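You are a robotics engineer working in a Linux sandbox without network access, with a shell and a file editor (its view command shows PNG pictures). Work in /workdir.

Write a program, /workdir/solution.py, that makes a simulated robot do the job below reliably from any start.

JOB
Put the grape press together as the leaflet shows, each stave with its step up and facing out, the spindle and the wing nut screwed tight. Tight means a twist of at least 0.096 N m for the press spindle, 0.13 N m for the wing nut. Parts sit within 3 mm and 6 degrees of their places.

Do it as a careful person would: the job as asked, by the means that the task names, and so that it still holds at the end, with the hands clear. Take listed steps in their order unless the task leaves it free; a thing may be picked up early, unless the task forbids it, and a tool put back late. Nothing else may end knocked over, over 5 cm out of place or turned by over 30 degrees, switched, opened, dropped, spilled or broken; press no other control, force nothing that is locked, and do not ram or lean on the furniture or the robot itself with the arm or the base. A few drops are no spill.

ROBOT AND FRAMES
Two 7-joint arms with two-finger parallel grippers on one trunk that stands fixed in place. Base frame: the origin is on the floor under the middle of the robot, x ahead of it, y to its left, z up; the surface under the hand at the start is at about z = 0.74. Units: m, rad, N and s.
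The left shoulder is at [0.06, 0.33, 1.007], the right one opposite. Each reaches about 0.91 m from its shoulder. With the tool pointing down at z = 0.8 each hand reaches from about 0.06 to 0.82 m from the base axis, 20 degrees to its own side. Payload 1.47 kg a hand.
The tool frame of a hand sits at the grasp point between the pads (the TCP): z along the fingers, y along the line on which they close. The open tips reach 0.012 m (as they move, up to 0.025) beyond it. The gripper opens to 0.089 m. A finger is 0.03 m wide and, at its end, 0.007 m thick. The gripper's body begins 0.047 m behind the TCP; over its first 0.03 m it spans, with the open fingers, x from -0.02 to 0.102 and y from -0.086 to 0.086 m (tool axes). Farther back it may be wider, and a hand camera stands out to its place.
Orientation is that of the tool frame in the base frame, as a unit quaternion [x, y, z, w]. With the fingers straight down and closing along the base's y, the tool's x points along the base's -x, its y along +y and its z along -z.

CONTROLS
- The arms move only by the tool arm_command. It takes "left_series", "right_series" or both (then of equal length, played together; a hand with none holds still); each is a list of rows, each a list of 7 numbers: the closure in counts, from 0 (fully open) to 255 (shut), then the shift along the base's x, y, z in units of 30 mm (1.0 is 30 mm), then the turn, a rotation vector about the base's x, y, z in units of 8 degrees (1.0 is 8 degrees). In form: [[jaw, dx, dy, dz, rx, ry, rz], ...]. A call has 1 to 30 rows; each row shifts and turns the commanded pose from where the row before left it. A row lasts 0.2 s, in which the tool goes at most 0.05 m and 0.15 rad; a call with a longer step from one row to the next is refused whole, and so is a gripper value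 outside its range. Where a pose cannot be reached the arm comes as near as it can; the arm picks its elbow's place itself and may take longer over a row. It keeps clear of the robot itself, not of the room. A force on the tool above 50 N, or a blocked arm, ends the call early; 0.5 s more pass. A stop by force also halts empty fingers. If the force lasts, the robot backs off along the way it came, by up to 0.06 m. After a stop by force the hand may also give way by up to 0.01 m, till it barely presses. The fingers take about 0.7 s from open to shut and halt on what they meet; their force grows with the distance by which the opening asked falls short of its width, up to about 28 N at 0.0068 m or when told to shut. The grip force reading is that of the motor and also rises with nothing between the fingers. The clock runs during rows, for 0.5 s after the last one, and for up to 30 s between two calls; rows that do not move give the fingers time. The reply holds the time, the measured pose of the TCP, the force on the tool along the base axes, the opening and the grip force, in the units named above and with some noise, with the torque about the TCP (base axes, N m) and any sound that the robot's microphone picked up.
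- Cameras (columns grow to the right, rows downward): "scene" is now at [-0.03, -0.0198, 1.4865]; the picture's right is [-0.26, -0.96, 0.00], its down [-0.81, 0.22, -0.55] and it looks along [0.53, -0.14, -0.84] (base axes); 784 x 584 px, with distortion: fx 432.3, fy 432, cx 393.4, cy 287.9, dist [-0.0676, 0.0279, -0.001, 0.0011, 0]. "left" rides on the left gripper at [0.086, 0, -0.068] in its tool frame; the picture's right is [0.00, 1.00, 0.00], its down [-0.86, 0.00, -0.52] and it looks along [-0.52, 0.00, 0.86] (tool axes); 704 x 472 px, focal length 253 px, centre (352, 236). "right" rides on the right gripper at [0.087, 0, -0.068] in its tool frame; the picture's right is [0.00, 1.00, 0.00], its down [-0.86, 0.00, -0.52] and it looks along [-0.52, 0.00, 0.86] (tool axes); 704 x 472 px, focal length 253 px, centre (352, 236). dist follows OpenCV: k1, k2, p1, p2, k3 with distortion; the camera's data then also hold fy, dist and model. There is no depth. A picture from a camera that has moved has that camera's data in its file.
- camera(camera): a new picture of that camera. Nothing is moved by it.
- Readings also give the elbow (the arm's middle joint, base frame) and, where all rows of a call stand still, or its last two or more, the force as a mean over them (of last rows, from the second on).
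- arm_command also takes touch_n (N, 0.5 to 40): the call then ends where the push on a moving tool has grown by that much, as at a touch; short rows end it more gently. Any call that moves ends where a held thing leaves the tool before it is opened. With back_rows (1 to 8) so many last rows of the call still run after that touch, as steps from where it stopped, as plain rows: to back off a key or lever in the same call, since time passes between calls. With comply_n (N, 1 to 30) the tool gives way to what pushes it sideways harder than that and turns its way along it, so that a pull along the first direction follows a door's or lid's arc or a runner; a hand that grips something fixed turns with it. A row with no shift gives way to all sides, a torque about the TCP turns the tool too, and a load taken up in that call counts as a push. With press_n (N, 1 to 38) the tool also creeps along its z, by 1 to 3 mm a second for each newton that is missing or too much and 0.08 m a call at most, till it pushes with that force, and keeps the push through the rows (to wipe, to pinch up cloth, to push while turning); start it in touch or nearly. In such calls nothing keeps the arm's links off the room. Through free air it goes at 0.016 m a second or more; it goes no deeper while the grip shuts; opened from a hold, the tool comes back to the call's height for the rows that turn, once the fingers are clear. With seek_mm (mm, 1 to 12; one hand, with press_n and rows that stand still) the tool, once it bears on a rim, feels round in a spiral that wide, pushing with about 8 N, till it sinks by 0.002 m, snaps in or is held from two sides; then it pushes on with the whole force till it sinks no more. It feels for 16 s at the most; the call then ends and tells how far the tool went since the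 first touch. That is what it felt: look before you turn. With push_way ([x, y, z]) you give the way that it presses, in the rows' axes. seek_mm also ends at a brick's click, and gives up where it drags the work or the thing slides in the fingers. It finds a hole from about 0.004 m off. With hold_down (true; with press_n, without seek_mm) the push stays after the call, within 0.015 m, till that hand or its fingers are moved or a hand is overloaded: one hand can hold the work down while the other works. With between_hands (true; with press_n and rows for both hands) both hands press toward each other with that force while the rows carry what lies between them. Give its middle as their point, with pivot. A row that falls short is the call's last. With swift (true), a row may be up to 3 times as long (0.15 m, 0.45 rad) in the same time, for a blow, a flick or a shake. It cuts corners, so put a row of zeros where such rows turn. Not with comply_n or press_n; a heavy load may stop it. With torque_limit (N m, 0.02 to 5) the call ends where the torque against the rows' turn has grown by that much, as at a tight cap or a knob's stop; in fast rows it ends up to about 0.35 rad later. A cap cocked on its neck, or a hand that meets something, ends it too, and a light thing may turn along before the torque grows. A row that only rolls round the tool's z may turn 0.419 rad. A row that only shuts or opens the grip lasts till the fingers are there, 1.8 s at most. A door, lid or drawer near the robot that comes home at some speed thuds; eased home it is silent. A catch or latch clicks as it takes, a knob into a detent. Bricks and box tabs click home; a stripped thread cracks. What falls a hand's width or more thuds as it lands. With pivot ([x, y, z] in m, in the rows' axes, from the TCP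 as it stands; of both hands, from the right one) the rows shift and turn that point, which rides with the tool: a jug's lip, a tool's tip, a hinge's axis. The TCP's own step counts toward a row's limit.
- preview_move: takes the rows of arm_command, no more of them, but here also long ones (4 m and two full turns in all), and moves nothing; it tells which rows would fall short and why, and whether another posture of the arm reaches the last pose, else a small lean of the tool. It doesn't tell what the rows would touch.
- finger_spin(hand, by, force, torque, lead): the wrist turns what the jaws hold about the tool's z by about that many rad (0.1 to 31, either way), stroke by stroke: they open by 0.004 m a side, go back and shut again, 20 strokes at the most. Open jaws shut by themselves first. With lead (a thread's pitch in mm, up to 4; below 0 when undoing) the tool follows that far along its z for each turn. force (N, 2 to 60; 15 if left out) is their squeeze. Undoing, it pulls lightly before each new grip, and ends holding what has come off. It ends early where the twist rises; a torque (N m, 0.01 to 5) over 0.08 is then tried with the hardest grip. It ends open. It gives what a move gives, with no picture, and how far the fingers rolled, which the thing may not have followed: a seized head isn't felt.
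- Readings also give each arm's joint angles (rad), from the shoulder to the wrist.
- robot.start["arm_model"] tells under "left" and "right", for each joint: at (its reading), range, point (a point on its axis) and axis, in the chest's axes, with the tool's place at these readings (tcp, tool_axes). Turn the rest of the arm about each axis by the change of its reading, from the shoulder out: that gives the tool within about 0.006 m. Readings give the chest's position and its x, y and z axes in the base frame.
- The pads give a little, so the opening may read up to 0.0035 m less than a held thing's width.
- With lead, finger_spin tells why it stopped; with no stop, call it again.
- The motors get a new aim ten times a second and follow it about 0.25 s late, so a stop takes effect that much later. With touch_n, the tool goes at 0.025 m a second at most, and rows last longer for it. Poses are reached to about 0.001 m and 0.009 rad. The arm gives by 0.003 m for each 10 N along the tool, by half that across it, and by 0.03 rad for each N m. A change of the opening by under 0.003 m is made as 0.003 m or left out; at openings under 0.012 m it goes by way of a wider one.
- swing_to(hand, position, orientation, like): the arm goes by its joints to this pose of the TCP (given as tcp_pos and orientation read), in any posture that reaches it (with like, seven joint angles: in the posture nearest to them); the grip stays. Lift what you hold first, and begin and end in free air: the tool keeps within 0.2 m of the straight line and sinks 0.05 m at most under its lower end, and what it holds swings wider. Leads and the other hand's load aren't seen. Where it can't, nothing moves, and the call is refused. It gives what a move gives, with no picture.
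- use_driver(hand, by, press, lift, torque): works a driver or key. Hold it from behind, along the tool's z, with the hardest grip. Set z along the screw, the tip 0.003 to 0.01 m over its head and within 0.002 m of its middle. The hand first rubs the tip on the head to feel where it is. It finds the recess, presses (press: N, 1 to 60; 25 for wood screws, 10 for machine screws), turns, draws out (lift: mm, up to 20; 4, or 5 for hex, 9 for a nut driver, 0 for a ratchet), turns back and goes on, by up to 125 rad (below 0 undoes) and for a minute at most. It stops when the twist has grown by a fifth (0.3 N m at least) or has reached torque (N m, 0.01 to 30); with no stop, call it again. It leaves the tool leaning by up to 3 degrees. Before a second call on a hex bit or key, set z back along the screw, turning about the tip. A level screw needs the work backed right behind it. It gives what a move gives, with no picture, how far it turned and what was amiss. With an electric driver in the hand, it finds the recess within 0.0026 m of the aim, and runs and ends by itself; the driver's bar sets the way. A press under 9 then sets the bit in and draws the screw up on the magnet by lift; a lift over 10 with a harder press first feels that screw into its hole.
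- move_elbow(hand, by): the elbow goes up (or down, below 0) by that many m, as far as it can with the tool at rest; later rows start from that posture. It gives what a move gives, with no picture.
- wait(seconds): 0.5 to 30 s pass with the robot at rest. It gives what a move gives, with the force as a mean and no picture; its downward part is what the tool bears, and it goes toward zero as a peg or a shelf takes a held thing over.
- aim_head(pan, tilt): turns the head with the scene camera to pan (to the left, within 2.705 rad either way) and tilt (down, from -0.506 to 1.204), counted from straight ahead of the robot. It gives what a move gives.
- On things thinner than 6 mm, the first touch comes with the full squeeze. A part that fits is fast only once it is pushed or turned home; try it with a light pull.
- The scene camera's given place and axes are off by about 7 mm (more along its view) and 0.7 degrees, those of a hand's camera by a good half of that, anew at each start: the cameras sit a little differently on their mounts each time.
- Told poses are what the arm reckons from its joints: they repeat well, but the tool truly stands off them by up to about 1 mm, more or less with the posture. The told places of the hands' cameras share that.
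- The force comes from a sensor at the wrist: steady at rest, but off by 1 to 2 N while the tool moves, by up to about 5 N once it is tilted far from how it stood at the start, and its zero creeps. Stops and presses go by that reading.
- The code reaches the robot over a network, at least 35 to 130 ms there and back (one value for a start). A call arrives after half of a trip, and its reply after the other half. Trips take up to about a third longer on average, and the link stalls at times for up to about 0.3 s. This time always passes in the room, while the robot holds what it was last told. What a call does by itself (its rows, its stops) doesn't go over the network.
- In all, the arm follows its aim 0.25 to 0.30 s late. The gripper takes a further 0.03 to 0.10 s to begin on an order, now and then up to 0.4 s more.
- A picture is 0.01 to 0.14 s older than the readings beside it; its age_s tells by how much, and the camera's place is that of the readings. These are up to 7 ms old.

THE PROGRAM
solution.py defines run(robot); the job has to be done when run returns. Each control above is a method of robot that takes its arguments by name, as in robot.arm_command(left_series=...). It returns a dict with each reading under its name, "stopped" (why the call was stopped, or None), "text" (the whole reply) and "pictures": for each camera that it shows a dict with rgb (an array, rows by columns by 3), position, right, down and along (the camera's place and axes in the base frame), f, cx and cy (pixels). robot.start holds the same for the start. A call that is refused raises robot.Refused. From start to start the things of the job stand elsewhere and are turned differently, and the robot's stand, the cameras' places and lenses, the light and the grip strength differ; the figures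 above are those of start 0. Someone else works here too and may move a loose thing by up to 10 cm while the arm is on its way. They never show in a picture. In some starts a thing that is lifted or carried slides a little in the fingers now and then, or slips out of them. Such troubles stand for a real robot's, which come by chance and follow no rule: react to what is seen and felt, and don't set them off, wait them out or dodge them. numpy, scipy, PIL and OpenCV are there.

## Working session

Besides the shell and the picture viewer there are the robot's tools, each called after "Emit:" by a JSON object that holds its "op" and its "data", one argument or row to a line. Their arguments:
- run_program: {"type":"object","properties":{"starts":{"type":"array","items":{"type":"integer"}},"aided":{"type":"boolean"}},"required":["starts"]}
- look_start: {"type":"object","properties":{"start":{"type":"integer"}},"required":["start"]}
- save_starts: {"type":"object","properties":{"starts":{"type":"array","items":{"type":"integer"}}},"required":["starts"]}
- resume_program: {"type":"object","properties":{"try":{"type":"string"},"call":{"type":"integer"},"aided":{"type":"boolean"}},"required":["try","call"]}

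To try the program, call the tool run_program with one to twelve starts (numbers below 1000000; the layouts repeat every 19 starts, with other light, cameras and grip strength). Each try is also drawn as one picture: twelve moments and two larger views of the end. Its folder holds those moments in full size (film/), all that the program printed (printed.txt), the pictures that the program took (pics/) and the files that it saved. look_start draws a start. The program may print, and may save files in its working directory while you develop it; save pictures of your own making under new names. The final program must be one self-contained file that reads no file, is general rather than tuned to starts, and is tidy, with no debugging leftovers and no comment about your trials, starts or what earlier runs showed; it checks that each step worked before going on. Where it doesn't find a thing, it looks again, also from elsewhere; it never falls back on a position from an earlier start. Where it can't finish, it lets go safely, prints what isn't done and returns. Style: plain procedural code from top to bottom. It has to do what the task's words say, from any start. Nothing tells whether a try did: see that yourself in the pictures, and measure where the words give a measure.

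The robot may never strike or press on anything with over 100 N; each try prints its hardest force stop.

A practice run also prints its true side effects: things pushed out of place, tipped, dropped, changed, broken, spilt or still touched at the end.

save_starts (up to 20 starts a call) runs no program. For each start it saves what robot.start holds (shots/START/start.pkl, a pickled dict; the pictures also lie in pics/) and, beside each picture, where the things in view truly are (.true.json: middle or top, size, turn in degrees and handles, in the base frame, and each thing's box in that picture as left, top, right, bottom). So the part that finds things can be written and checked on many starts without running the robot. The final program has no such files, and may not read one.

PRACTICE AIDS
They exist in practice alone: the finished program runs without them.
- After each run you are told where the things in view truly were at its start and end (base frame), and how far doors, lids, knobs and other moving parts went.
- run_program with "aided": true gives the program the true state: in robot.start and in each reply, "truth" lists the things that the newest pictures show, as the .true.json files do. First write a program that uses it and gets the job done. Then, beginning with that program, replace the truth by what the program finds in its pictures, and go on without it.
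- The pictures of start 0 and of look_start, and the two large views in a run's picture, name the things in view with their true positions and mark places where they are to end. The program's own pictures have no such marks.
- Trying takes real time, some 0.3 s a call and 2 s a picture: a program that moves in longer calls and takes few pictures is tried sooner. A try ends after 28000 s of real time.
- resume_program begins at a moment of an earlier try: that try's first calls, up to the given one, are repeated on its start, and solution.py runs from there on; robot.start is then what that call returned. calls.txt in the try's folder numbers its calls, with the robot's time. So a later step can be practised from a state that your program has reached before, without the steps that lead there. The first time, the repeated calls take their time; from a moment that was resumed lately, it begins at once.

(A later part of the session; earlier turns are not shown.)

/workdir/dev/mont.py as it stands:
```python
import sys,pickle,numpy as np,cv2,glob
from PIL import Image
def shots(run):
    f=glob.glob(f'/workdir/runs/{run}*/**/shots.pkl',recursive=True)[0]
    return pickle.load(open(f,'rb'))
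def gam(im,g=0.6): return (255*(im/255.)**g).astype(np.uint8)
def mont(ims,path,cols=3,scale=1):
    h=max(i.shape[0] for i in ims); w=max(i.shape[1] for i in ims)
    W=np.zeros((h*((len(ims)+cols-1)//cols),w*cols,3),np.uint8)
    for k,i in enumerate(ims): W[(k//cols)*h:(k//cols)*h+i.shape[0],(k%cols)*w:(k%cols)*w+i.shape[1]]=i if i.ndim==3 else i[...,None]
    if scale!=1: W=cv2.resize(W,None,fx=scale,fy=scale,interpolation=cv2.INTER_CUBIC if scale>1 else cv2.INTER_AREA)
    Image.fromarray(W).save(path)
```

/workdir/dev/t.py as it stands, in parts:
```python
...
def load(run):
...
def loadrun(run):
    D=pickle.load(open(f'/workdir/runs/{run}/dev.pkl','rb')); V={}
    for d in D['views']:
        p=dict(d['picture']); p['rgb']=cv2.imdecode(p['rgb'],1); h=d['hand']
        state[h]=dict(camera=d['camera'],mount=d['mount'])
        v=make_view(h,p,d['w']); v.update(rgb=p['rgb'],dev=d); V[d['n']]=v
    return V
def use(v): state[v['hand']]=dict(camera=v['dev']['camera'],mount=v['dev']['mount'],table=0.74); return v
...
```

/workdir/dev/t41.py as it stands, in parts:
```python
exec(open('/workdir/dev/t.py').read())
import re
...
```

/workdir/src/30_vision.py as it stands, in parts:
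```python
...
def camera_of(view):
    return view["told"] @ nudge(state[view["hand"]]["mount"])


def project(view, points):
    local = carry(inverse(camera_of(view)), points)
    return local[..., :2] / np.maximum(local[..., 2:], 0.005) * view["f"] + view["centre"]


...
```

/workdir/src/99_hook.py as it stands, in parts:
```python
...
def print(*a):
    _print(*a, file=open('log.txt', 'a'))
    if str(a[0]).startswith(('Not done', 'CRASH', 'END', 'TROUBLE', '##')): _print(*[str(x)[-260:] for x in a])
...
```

Emit:
{"op": "run_program", "data": {
  "starts": [1,4,5,6,8,10,11,13]
}}

```text
start 1: the program ran to its end; ended at 409 s after 227 calls; force stops 0; side effects: none; picture: runs/039_start1/film.png
truly, at the start (base frame, m): press base middle [0.449, -0.14, 0.774], turned -90.0 degrees; drain disc middle [0.326, -0.671, 0.748], turned 149.0 degrees; pocket hoop middle [0.495, -0.39, 0.751], turned -90.0 degrees; oak stave middle [0.499, 0.313, 0.798], turned -96.0 degrees; oak stave middle [0.494, 0.264, 0.798], turned -96.0 degrees; oak stave middle [0.488, 0.214, 0.798], turned -96.0 degrees; oak stave middle [0.482, 0.164, 0.798], turned -96.0 degrees; oak stave middle [0.477, 0.115, 0.798], turned -96.0 degrees; oak stave middle [0.471, 0.065, 0.798], turned -96.0 degrees; oak stave middle [0.559, 0.307, 0.798], turned -96.0 degrees; oak stave middle [0.553, 0.257, 0.798], turned -96.0 degrees; oak stave middle [0.548, 0.207, 0.798], turned -96.0 degrees; oak stave middle [0.542, 0.158, 0.798], turned -96.0 degrees; oak stave middle [0.536, 0.108, 0.798], turned -96.0 degrees; oak stave middle [0.531, 0.058, 0.798], turned -96.0 degrees; top hoop middle [0.334, 0.073, 0.75], turned -86.0 degrees
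truly, at the end (base frame, m): press base middle [0.449, -0.14, 0.774], turned -90.0 degrees; drain disc middle [0.462, -0.141, 0.788], turned -105.0 degrees; pocket hoop middle [0.462, -0.14, 0.791], turned -90.0 degrees; oak stave middle [0.499, 0.313, 0.798], turned -96.0 degrees; oak stave middle [0.493, 0.264, 0.798], turned -96.0 degrees; oak stave middle [0.488, 0.214, 0.798], turned -96.0 degrees; oak stave middle [0.482, 0.164, 0.798], turned -96.0 degrees; oak stave middle [0.477, 0.115, 0.798], turned -96.0 degrees; oak stave middle [0.471, 0.065, 0.798], turned -97.0 degrees; oak stave middle [0.559, 0.307, 0.798], turned -96.0 degrees; oak stave middle [0.553, 0.257, 0.798], turned -96.0 degrees; oak stave middle [0.548, 0.207, 0.798], turned -96.0 degrees; oak stave middle [0.542, 0.158, 0.798], turned -96.0 degrees; oak stave middle [0.536, 0.108, 0.798], turned -96.0 degrees; oak stave middle [0.531, 0.058, 0.798], turned -96.0 degrees; top hoop middle [0.33, 0.069, 0.75], turned -84.0 degrees
## DROP wing nut right [144, 147, 150] [ 293. -135.]
## DROP spindle right [165, 168, 171] [ 465. -430.]
TROUBLE c180 the block isn't between the fingers
## DROP stave left [198, 201, 204] [470. -23.]
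## DROP top hoop left [219, 222, 225] [279.  32.]
END calls 227 cpu 29

start 4: the program ran to its end; ended at 475 s after 267 calls; force stops 0; side effects: none; picture: runs/039_start4/film.png
truly, at the start (base frame, m): press base middle [0.449, -0.14, 0.774], turned -90.0 degrees; drain disc middle [0.313, -0.522, 0.748], turned 11.0 degrees; pocket hoop middle [0.493, -0.39, 0.751], turned -91.0 degrees; oak stave middle [0.54, 0.29, 0.798], turned -82.0 degrees; oak stave middle [0.547, 0.24, 0.798], turned -82.0 degrees; oak stave middle [0.554, 0.191, 0.798], turned -82.0 degrees; oak stave middle [0.561, 0.141, 0.798], turned -82.0 degrees; oak stave middle [0.569, 0.092, 0.798], turned -82.0 degrees; oak stave middle [0.576, 0.042, 0.798], turned -82.0 degrees; oak stave middle [0.599, 0.298, 0.798], turned -82.0 degrees; oak stave middle [0.606, 0.249, 0.798], turned -82.0 degrees; oak stave middle [0.613, 0.199, 0.798], turned -82.0 degrees; oak stave middle [0.621, 0.15, 0.798], turned -82.0 degrees; oak stave middle [0.628, 0.1, 0.798], turned -82.0 degrees; oak stave middle [0.635, 0.051, 0.798], turned -82.0 degrees; top hoop middle [0.352, 0.106, 0.75], turned -76.0 degrees
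truly, at the end (base frame, m): press base middle [0.449, -0.14, 0.774], turned -90.0 degrees; drain disc middle [0.463, -0.14, 0.788], turned 118.0 degrees; pocket hoop middle [0.462, -0.141, 0.791], turned -90.0 degrees; oak stave middle [0.54, 0.29, 0.798], turned -82.0 degrees; oak stave middle [0.547, 0.24, 0.798], turned -82.0 degrees; oak stave middle [0.554, 0.191, 0.798], turned -82.0 degrees; oak stave middle [0.561, 0.141, 0.798], turned -82.0 degrees; oak stave middle [0.569, 0.092, 0.798], turned -82.0 degrees; oak stave middle [0.573, 0.042, 0.799], turned -82.0 degrees; oak stave middle [0.599, 0.298, 0.798], turned -82.0 degrees; oak stave middle [0.606, 0.249, 0.798], turned -82.0 degrees; oak stave middle [0.613, 0.199, 0.798], turned -82.0 degrees; oak stave middle [0.621, 0.15, 0.798], turned -82.0 degrees; oak stave middle [0.591, 0.047, 0.798], turned -80.0 degrees; oak stave middle [0.635, 0.051, 0.798], turned -82.0 degrees; top hoop middle [0.408, 0.045, 0.75], turned -64.0 degrees
TROUBLE c78 the drain disc isn't between the fingers
## DROP wing nut right [172, 175, 178] [358. -91.]
## DROP spindle right [193, 196, 199] [ 476. -432.]
## DROP block left [215, 218, 221] [388. 370.]
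## DROP stave right [237, 240, 243] [564. -16.]
## DROP top hoop left [259, 262, 265] [398. -49.]
END calls 267 cpu 43

start 5: the program ran to its end; ended at 400 s after 223 calls; force stops 0; side effects: none; picture: runs/039_start5/film.png
truly, at the start (base frame, m): press base middle [0.449, -0.14, 0.774], turned -90.0 degrees; drain disc middle [0.335, -0.63, 0.748], turned -147.0 degrees; pocket hoop middle [0.495, -0.39, 0.751], turned -90.0 degrees; oak stave middle [0.532, 0.268, 0.798], turned -92.0 degrees; oak stave middle [0.53, 0.218, 0.798], turned -92.0 degrees; oak stave middle [0.528, 0.168, 0.798], turned -92.0 degrees; oak stave middle [0.526, 0.118, 0.798], turned -92.0 degrees; oak stave middle [0.524, 0.068, 0.798], turned -92.0 degrees; oak stave middle [0.521, 0.018, 0.798], turned -92.0 degrees; oak stave middle [0.592, 0.266, 0.798], turned -92.0 degrees; oak stave middle [0.59, 0.216, 0.798], turned -92.0 degrees; oak stave middle [0.588, 0.166, 0.798], turned -92.0 degrees; oak stave middle [0.586, 0.116, 0.798], turned -92.0 degrees; oak stave middle [0.584, 0.066, 0.798], turned -92.0 degrees; oak stave middle [0.581, 0.016, 0.798], turned -92.0 degrees; top hoop middle [0.324, 0.099, 0.75], turned 169.0 degrees
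truly, at the end (base frame, m): press base middle [0.449, -0.14, 0.774], turned -90.0 degrees; drain disc middle [0.461, -0.14, 0.788], turned -37.0 degrees; pocket hoop middle [0.462, -0.14, 0.791], turned -90.0 degrees; oak stave middle [0.532, 0.268, 0.798], turned -92.0 degrees; oak stave middle [0.53, 0.218, 0.798], turned -92.0 degrees; oak stave middle [0.528, 0.168, 0.798], turned -92.0 degrees; oak stave middle [0.526, 0.118, 0.798], turned -92.0 degrees; oak stave middle [0.525, 0.069, 0.798], turned -92.0 degrees; oak stave middle [0.522, 0.018, 0.798], turned -92.0 degrees; oak stave middle [0.592, 0.266, 0.798], turned -92.0 degrees; oak stave middle [0.59, 0.216, 0.798], turned -92.0 degrees; oak stave middle [0.588, 0.166, 0.798], turned -92.0 degrees; oak stave middle [0.59, 0.118, 0.772], turned 105.0 degrees; oak stave middle [0.588, 0.066, 0.799], turned -92.0 degrees; oak stave middle [0.582, 0.016, 0.798], turned -92.0 degrees; top hoop middle [0.416, 0.043, 0.779], turned 167.0 degrees
TROUBLE c96 the pocket hoop slipped out of the fingers [430.8 -427.9 883.0|120.0 t0.2]
TROUBLE c131 the wing nut slipped out of the fingers [261.3 -157.8 876.0|166.2 t0.1]
## DROP spindle right [149, 152, 155] [ 519. -391.]
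## DROP block left [171, 174, 177] [485. -14.]
## DROP stave right [193, 196, 199] [542.  -5.]
## DROP top hoop left [215, 218, 221] [427. -65.]
END calls 223 cpu 28

start 6: the program ran to its end; ended at 388 s after 224 calls; force stops 0; side effects: none; picture: runs/039_start6/film.png
truly, at the start (base frame, m): press base middle [0.549, -0.04, 0.774], turned -90.0 degrees; drain disc middle [0.387, -0.46, 0.748], turned -117.0 degrees; pocket hoop middle [0.592, -0.313, 0.751], turned -90.0 degrees; oak stave middle [0.584, 0.38, 0.798], turned -89.0 degrees; oak stave middle [0.584, 0.33, 0.798], turned -89.0 degrees; oak stave middle [0.585, 0.28, 0.798], turned -89.0 degrees; oak stave middle [0.586, 0.23, 0.798], turned -89.0 degrees; oak stave middle [0.586, 0.18, 0.798], turned -89.0 degrees; oak stave middle [0.587, 0.13, 0.798], turned -89.0 degrees; oak stave middle [0.644, 0.38, 0.798], turned -89.0 degrees; oak stave middle [0.644, 0.33, 0.798], turned -89.0 degrees; oak stave middle [0.645, 0.28, 0.798], turned -89.0 degrees; oak stave middle [0.646, 0.23, 0.798], turned -89.0 degrees; oak stave middle [0.646, 0.18, 0.798], turned -89.0 degrees; oak stave middle [0.647, 0.13, 0.798], turned -89.0 degrees; top hoop middle [0.447, 0.2, 0.75], turned -90.0 degrees
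truly, at the end (base frame, m): press base middle [0.549, -0.04, 0.774], turned -90.0 degrees; drain disc middle [0.561, -0.039, 0.788], turned -41.0 degrees; pocket hoop middle [0.561, -0.039, 0.791], turned -90.0 degrees; oak stave middle [0.584, 0.38, 0.798], turned -89.0 degrees; oak stave middle [0.584, 0.33, 0.798], turned -89.0 degrees; oak stave middle [0.658, 0.065, 0.746], turned 64.0 degrees; oak stave middle [0.586, 0.23, 0.798], turned -89.0 degrees; oak stave middle [0.586, 0.18, 0.798], turned -89.0 degrees; oak stave middle [0.587, 0.13, 0.798], turned -89.0 degrees; oak stave middle [0.644, 0.38, 0.798], turned -89.0 degrees; oak stave middle [0.644, 0.33, 0.798], turned -89.0 degrees; oak stave middle [0.645, 0.28, 0.798], turned -89.0 degrees; oak stave middle [0.646, 0.23, 0.798], turned -89.0 degrees; oak stave middle [0.646, 0.18, 0.798], turned -89.0 degrees; oak stave middle [0.651, 0.131, 0.799], turned -89.0 degrees; top hoop middle [0.448, 0.199, 0.75], turned -90.0 degrees
## DROP wing nut left [130, 133, 136] [376.  20.]
## DROP spindle right [152, 155, 158] [ 565. -225.]
## DROP block left [174, 177, 180] [497. 202.]
## DROP stave left [195, 198, 201] [601. 126.]
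## DROP top hoop left [216, 219, 222] [387. 179.]
END calls 224 cpu 33

start 8: the program ran to its end; ended at 452 s after 257 calls; force stops 0; side effects: none; picture: runs/039_start8/film.png
truly, at the start (base frame, m): press base middle [0.499, -0.04, 0.774], turned -90.0 degrees; drain disc middle [0.365, -0.503, 0.748], turned -17.0 degrees; pocket hoop middle [0.533, -0.273, 0.751], turned -88.0 degrees; oak stave middle [0.626, 0.402, 0.798], turned -101.0 degrees; oak stave middle [0.617, 0.353, 0.798], turned -101.0 degrees; oak stave middle [0.607, 0.304, 0.798], turned -101.0 degrees; oak stave middle [0.598, 0.254, 0.798], turned -101.0 degrees; oak stave middle [0.589, 0.205, 0.798], turned -101.0 degrees; oak stave middle [0.58, 0.156, 0.798], turned -101.0 degrees; oak stave middle [0.685, 0.391, 0.798], turned -101.0 degrees; oak stave middle [0.676, 0.342, 0.798], turned -101.0 degrees; oak stave middle [0.666, 0.292, 0.798], turned -101.0 degrees; oak stave middle [0.657, 0.243, 0.798], turned -101.0 degrees; oak stave middle [0.648, 0.194, 0.798], turned -101.0 degrees; oak stave middle [0.639, 0.145, 0.798], turned -101.0 degrees; top hoop middle [0.348, 0.214, 0.75], turned 57.0 degrees
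truly, at the end (base frame, m): press base middle [0.499, -0.04, 0.774], turned -90.0 degrees; drain disc middle [0.513, -0.04, 0.788], turned 88.0 degrees; pocket hoop middle [0.512, -0.04, 0.791], turned -90.0 degrees; oak stave middle [0.626, 0.402, 0.798], turned -101.0 degrees; oak stave middle [0.617, 0.353, 0.798], turned -101.0 degrees; oak stave middle [0.5, 0.286, 0.746], turned 82.0 degrees; oak stave middle [0.601, 0.254, 0.799], turned -100.0 degrees; oak stave middle [0.589, 0.205, 0.798], turned -101.0 degrees; oak stave middle [0.58, 0.156, 0.798], turned -101.0 degrees; oak stave middle [0.685, 0.391, 0.798], turned -101.0 degrees; oak stave middle [0.676, 0.342, 0.798], turned -101.0 degrees; oak stave middle [0.666, 0.292, 0.798], turned -101.0 degrees; oak stave middle [0.657, 0.243, 0.798], turned -101.0 degrees; oak stave middle [0.648, 0.194, 0.798], turned -101.0 degrees; oak stave middle [0.639, 0.145, 0.798], turned -101.0 degrees; top hoop middle [0.396, 0.167, 0.75], turned 70.0 degrees
TROUBLE c77 the fingers struck something at the drain disc
TROUBLE c93 the drain disc slipped out of the fingers [332.2 -462.0 869.7|60.9 t0.4]
## DROP wing nut right [164, 167, 170] [450.  -9.]
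## DROP spindle right [185, 188, 191] [ 544. -244.]
## DROP block left [207, 210, 213] [344. 402.]
## DROP stave left [228, 231, 234] [580. 186.]
## DROP top hoop left [249, 252, 255] [406.  78.]
END calls 257 cpu 48

start 10: the program ran to its end; ended at 393 s after 219 calls; force stops 0; side effects: none; picture: runs/039_start10/film.png
truly, at the start (base frame, m): press base middle [0.549, -0.04, 0.774], turned -90.0 degrees; drain disc middle [0.392, -0.526, 0.748], turned 88.0 degrees; pocket hoop middle [0.587, -0.312, 0.751], turned 89.0 degrees; oak stave middle [0.567, 0.429, 0.798], turned -85.0 degrees; oak stave middle [0.572, 0.379, 0.798], turned -85.0 degrees; oak stave middle [0.576, 0.329, 0.798], turned -85.0 degrees; oak stave middle [0.58, 0.28, 0.798], turned -85.0 degrees; oak stave middle [0.585, 0.23, 0.798], turned -85.0 degrees; oak stave middle [0.589, 0.18, 0.798], turned -85.0 degrees; oak stave middle [0.627, 0.434, 0.798], turned -85.0 degrees; oak stave middle [0.632, 0.384, 0.798], turned -85.0 degrees; oak stave middle [0.636, 0.335, 0.798], turned -85.0 degrees; oak stave middle [0.64, 0.285, 0.798], turned -85.0 degrees; oak stave middle [0.645, 0.235, 0.798], turned -85.0 degrees; oak stave middle [0.649, 0.185, 0.798], turned -85.0 degrees; top hoop middle [0.428, 0.234, 0.75], turned -11.0 degrees
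truly, at the end (base frame, m): press base middle [0.549, -0.04, 0.774], turned -90.0 degrees; drain disc middle [0.562, -0.039, 0.788], turned 164.0 degrees; pocket hoop middle [0.562, -0.04, 0.791], turned 90.0 degrees; oak stave middle [0.582, 0.109, 0.746], turned -132.0 degrees; oak stave middle [0.572, 0.379, 0.798], turned -85.0 degrees; oak stave middle [0.576, 0.329, 0.798], turned -85.0 degrees; oak stave middle [0.58, 0.28, 0.798], turned -85.0 degrees; oak stave middle [0.584, 0.23, 0.798], turned -85.0 degrees; oak stave middle [0.588, 0.18, 0.798], turned -85.0 degrees; oak stave middle [0.627, 0.434, 0.798], turned -85.0 degrees; oak stave middle [0.632, 0.384, 0.798], turned -85.0 degrees; oak stave middle [0.636, 0.335, 0.798], turned -85.0 degrees; oak stave middle [0.64, 0.285, 0.798], turned -85.0 degrees; oak stave middle [0.645, 0.235, 0.798], turned -85.0 degrees; oak stave middle [0.649, 0.185, 0.798], turned -85.0 degrees; top hoop middle [0.426, 0.227, 0.75], turned -9.0 degrees
## DROP wing nut right [126, 129, 132] [501.  13.]
## DROP spindle right [147, 150, 153] [ 579. -151.]
## DROP block left [169, 172, 175] [542. 127.]
## DROP stave left [190, 193, 196] [586. 134.]
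## DROP top hoop left [211, 214, 217] [377. 176.]
END calls 219 cpu 33

start 11: the program ran to its end; ended at 392 s after 222 calls; force stops 0; side effects: none; picture: runs/039_start11/film.png
truly, at the start (base frame, m): press base middle [0.499, -0.04, 0.774], turned -90.0 degrees; drain disc middle [0.349, -0.401, 0.748], turned 85.0 degrees; pocket hoop middle [0.535, -0.297, 0.751], turned -93.0 degrees; oak stave middle [0.6, 0.413, 0.798], turned -103.0 degrees; oak stave middle [0.588, 0.364, 0.798], turned -103.0 degrees; oak stave middle [0.577, 0.315, 0.798], turned -103.0 degrees; oak stave middle [0.565, 0.267, 0.798], turned -103.0 degrees; oak stave middle [0.554, 0.218, 0.798], turned -103.0 degrees; oak stave middle [0.542, 0.169, 0.798], turned -103.0 degrees; oak stave middle [0.658, 0.399, 0.798], turned -103.0 degrees; oak stave middle [0.647, 0.35, 0.798], turned -103.0 degrees; oak stave middle [0.635, 0.302, 0.798], turned -103.0 degrees; oak stave middle [0.624, 0.253, 0.798], turned -103.0 degrees; oak stave middle [0.612, 0.204, 0.798], turned -103.0 degrees; oak stave middle [0.601, 0.156, 0.798], turned -103.0 degrees; top hoop middle [0.392, 0.186, 0.75], turned 3.0 degrees
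truly, at the end (base frame, m): press base middle [0.499, -0.04, 0.774], turned -90.0 degrees; drain disc middle [0.512, -0.04, 0.788], turned -172.0 degrees; pocket hoop middle [0.511, -0.039, 0.791], turned -90.0 degrees; oak stave middle [0.6, 0.413, 0.798], turned -103.0 degrees; oak stave middle [0.588, 0.364, 0.798], turned -103.0 degrees; oak stave middle [0.602, 0.232, 0.811], turned -103.0 degrees; oak stave middle [0.565, 0.267, 0.798], turned -103.0 degrees; oak stave middle [0.554, 0.218, 0.798], turned -103.0 degrees; oak stave middle [0.542, 0.169, 0.798], turned -103.0 degrees; oak stave middle [0.658, 0.399, 0.798], turned -103.0 degrees; oak stave middle [0.647, 0.35, 0.798], turned -103.0 degrees; oak stave middle [0.635, 0.302, 0.798], turned -103.0 degrees; oak stave middle [0.628, 0.252, 0.799], turned -103.0 degrees; oak stave middle [0.617, 0.203, 0.799], turned -103.0 degrees; oak stave middle [0.601, 0.156, 0.798], turned -103.0 degrees; top hoop middle [0.39, 0.18, 0.75], turned 3.0 degrees
## DROP wing nut right [129, 132, 135] [393. -41.]
## DROP spindle right [150, 153, 156] [ 571. -259.]
## DROP block left [172, 175, 178] [443. 307.]
## DROP stave left [193, 196, 199] [576. 162.]
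## DROP top hoop left [214, 217, 220] [342. 130.]
END calls 222 cpu 31

start 13: the program ran to its end; ended at 390 s after 226 calls; force stops 0; side effects: none; picture: runs/039_start13/film.png
truly, at the start (base frame, m): press base middle [0.499, -0.09, 0.774], turned -90.0 degrees; drain disc middle [0.371, -0.503, 0.748], turned -180.0 degrees; pocket hoop middle [0.541, -0.349, 0.751], turned -92.0 degrees; oak stave middle [0.496, 0.337, 0.798], turned -91.0 degrees; oak stave middle [0.495, 0.287, 0.798], turned -91.0 degrees; oak stave middle [0.495, 0.237, 0.798], turned -91.0 degrees; oak stave middle [0.494, 0.187, 0.798], turned -91.0 degrees; oak stave middle [0.493, 0.137, 0.798], turned -91.0 degrees; oak stave middle [0.493, 0.087, 0.798], turned -91.0 degrees; oak stave middle [0.556, 0.336, 0.798], turned -91.0 degrees; oak stave middle [0.555, 0.286, 0.798], turned -91.0 degrees; oak stave middle [0.555, 0.236, 0.798], turned -91.0 degrees; oak stave middle [0.554, 0.186, 0.798], turned -91.0 degrees; oak stave middle [0.553, 0.136, 0.798], turned -91.0 degrees; oak stave middle [0.553, 0.086, 0.798], turned -91.0 degrees; top hoop middle [0.343, 0.148, 0.75], turned 121.0 degrees
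truly, at the end (base frame, m): press base middle [0.499, -0.09, 0.774], turned -90.0 degrees; drain disc middle [0.512, -0.09, 0.788], turned -95.0 degrees; pocket hoop middle [0.511, -0.09, 0.791], turned -90.0 degrees; oak stave middle [0.496, 0.337, 0.798], turned -91.0 degrees; oak stave middle [0.495, 0.287, 0.798], turned -91.0 degrees; oak stave middle [0.495, 0.237, 0.798], turned -91.0 degrees; oak stave middle [0.494, 0.187, 0.798], turned -91.0 degrees; oak stave middle [0.493, 0.137, 0.798], turned -91.0 degrees; oak stave middle [0.493, 0.087, 0.798], turned -91.0 degrees; oak stave middle [0.556, 0.336, 0.798], turned -91.0 degrees; oak stave middle [0.555, 0.286, 0.798], turned -91.0 degrees; oak stave middle [0.555, 0.236, 0.798], turned -91.0 degrees; oak stave middle [0.523, 0.114, 0.76], turned 24.0 degrees; oak stave middle [0.558, 0.136, 0.799], turned -91.0 degrees; oak stave middle [0.552, 0.085, 0.798], turned -91.0 degrees; top hoop middle [0.386, 0.117, 0.75], turned 122.0 degrees
## DROP wing nut right [131, 134, 137] [368.  -8.]
## DROP spindle right [152, 155, 158] [ 571. -214.]
## DROP block left [174, 177, 180] [600.  88.]
## DROP stave right [196, 199, 202] [542.  25.]
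## DROP top hoop left [218, 221, 224] [386.  22.]
END calls 226 cpu 32
```

```bash
cd /workdir; cat > dev/t43.py <<'E'
exec(open('/workdir/dev/t.py').read())
name=sys.argv[1]; ims=[]
for run in sorted(glob.glob('/workdir/runs/039_*')):
    r=run.split('/')[-1]; V=loadrun(r); D=pickle.load(open(run+'/dev.pkl','rb'))
    for nm,hand,place,ns,blob in D['drops']:
        if nm==name:
            im=cv2.resize(gam(V[ns[1]]['rgb'],0.7)[:380,52:652],(500,317),interpolation=cv2.INTER_AREA); cv2.putText(im,r[4:],(5,20),0,0.7,(255,0,0),2); ims.append(im)
while len(ims)%3: ims.append(ims[0]*0)
cv2.imwrite('/workdir/pics/m%s.png'%sys.argv[2],np.vstack([np.hstack(ims[i:i+3]) for i in range(0,len(ims),3)])[...,::-1])
E
python3 dev/t43.py "wing nut" 1; python3 dev/t43.py "stave" 2
```

```text
(no output)
```

View /workdir/pics/m1.png

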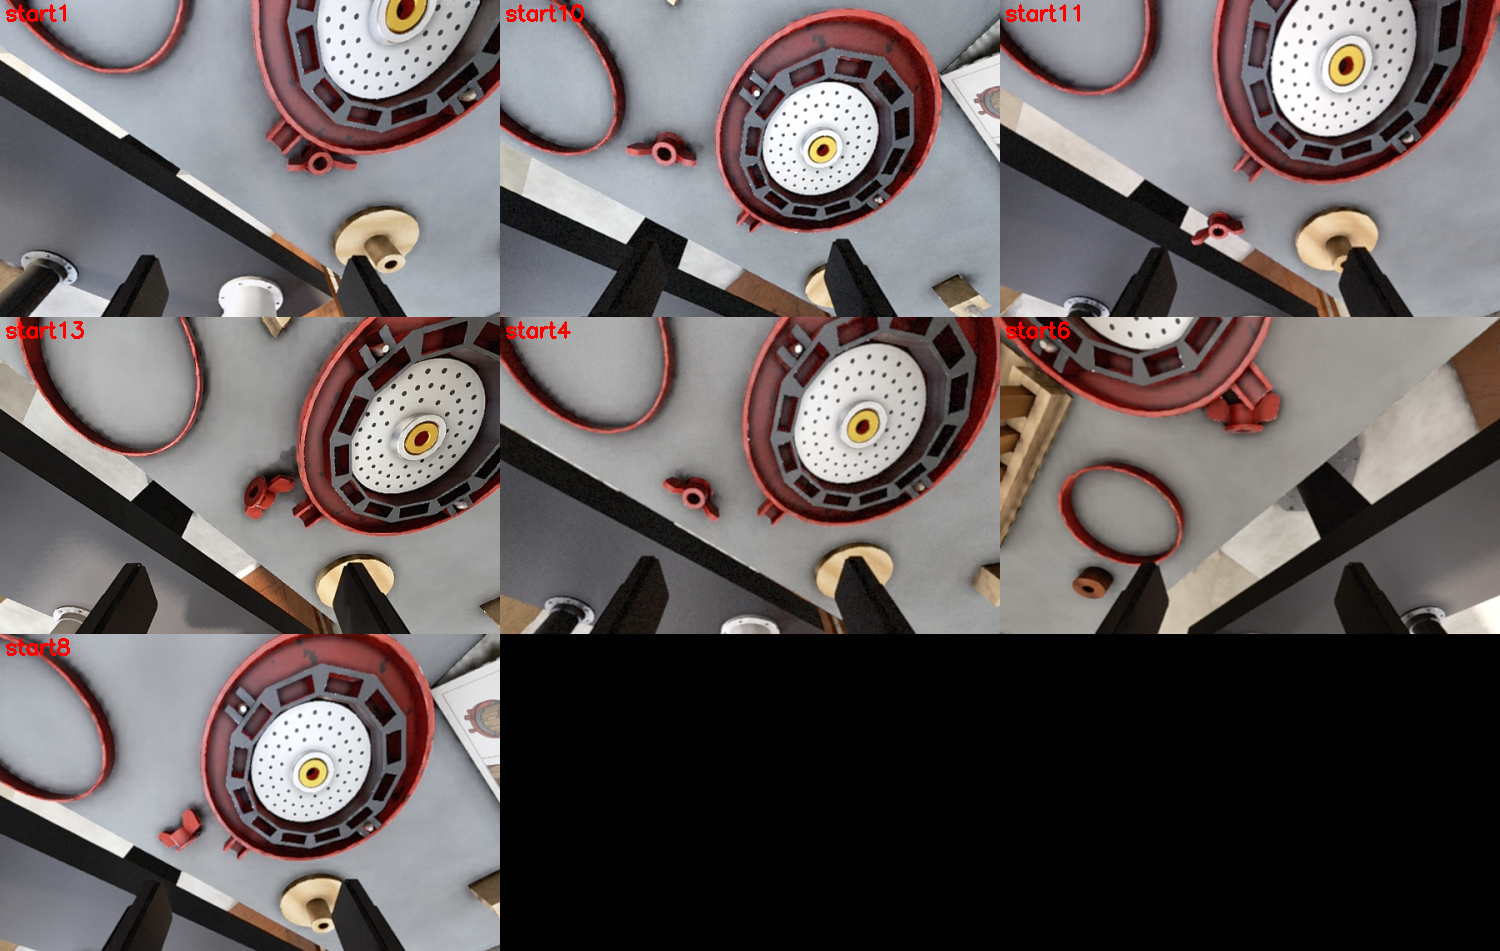

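View /workdir/pics/m2.png

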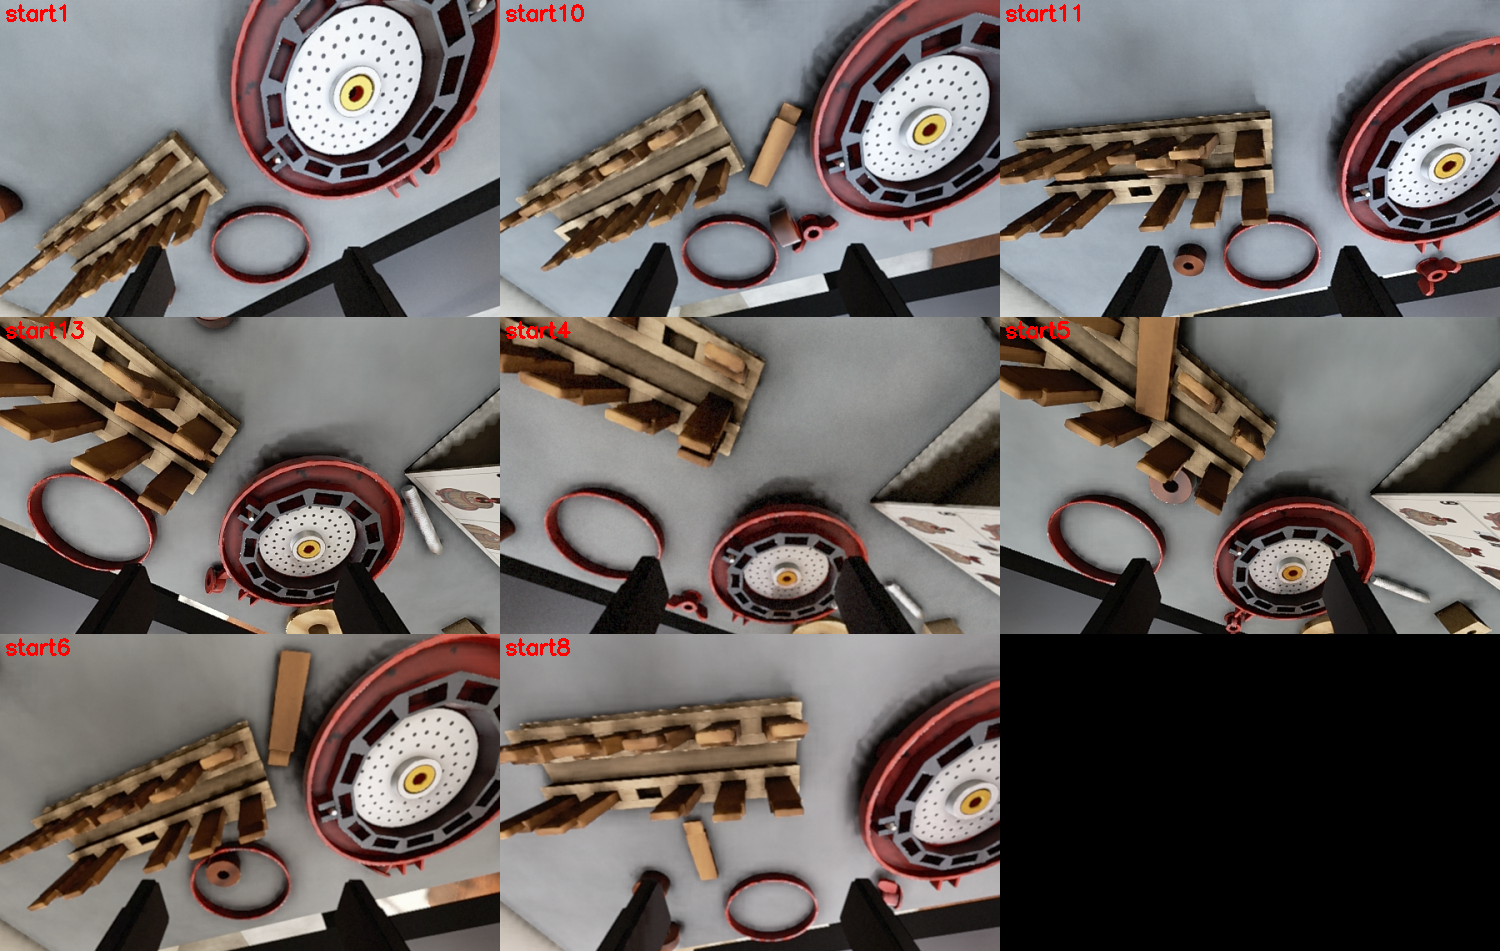

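```bash
cd /workdir; cat > dev/t44.py <<'E'
exec(open('/workdir/dev/t.py').read())
ims=[]
for r in ('039_start8','039_start13','039_start6','039_start10'):
    V=loadrun(r); D=pickle.load(open('/workdir/runs/'+r+'/dev.pkl','rb')); nm,hand,place,ns,blob=D['drops'][0]
    v=use(V[ns[1]]); px={'039_start8':(182,197),'039_start13':(268,178),'039_start6':(243,93),'039_start10':(163,150)}[r]
    px=np.array(px)*1.2+[52,0]; c=camera_of(v); d=c[:3,:3]@np.r_[(px-v['centre'])/v['f'],1]; P=c[:3,3]+d*(0.757-c[2,3])/d[2]; print(r,P)
    for n in ns:
        v=use(V[n]); q=project(v,P); k=4; half=48
        M=np.array([[k,0,-k*(q[0]-half)],[0,k,-k*(q[1]-half)]],float); ims.append(cv2.warpAffine(gam(v['rgb'],0.6),M,(2*half*k,2*half*k),flags=cv2.INTER_CUBIC))
cv2.imwrite('/workdir/pics/m.png',np.hstack([np.vstack(ims[i:i+3]) for i in range(0,12,3)])[...,::-1])
E
python3 dev/t44.py
```

```text
039_start8 [0.34 0.02 0.76]
039_start13 [ 0.36 -0.05  0.76]
039_start6 [ 0.43 -0.02  0.76]
039_start10 [0.44 0.1  0.76]
```

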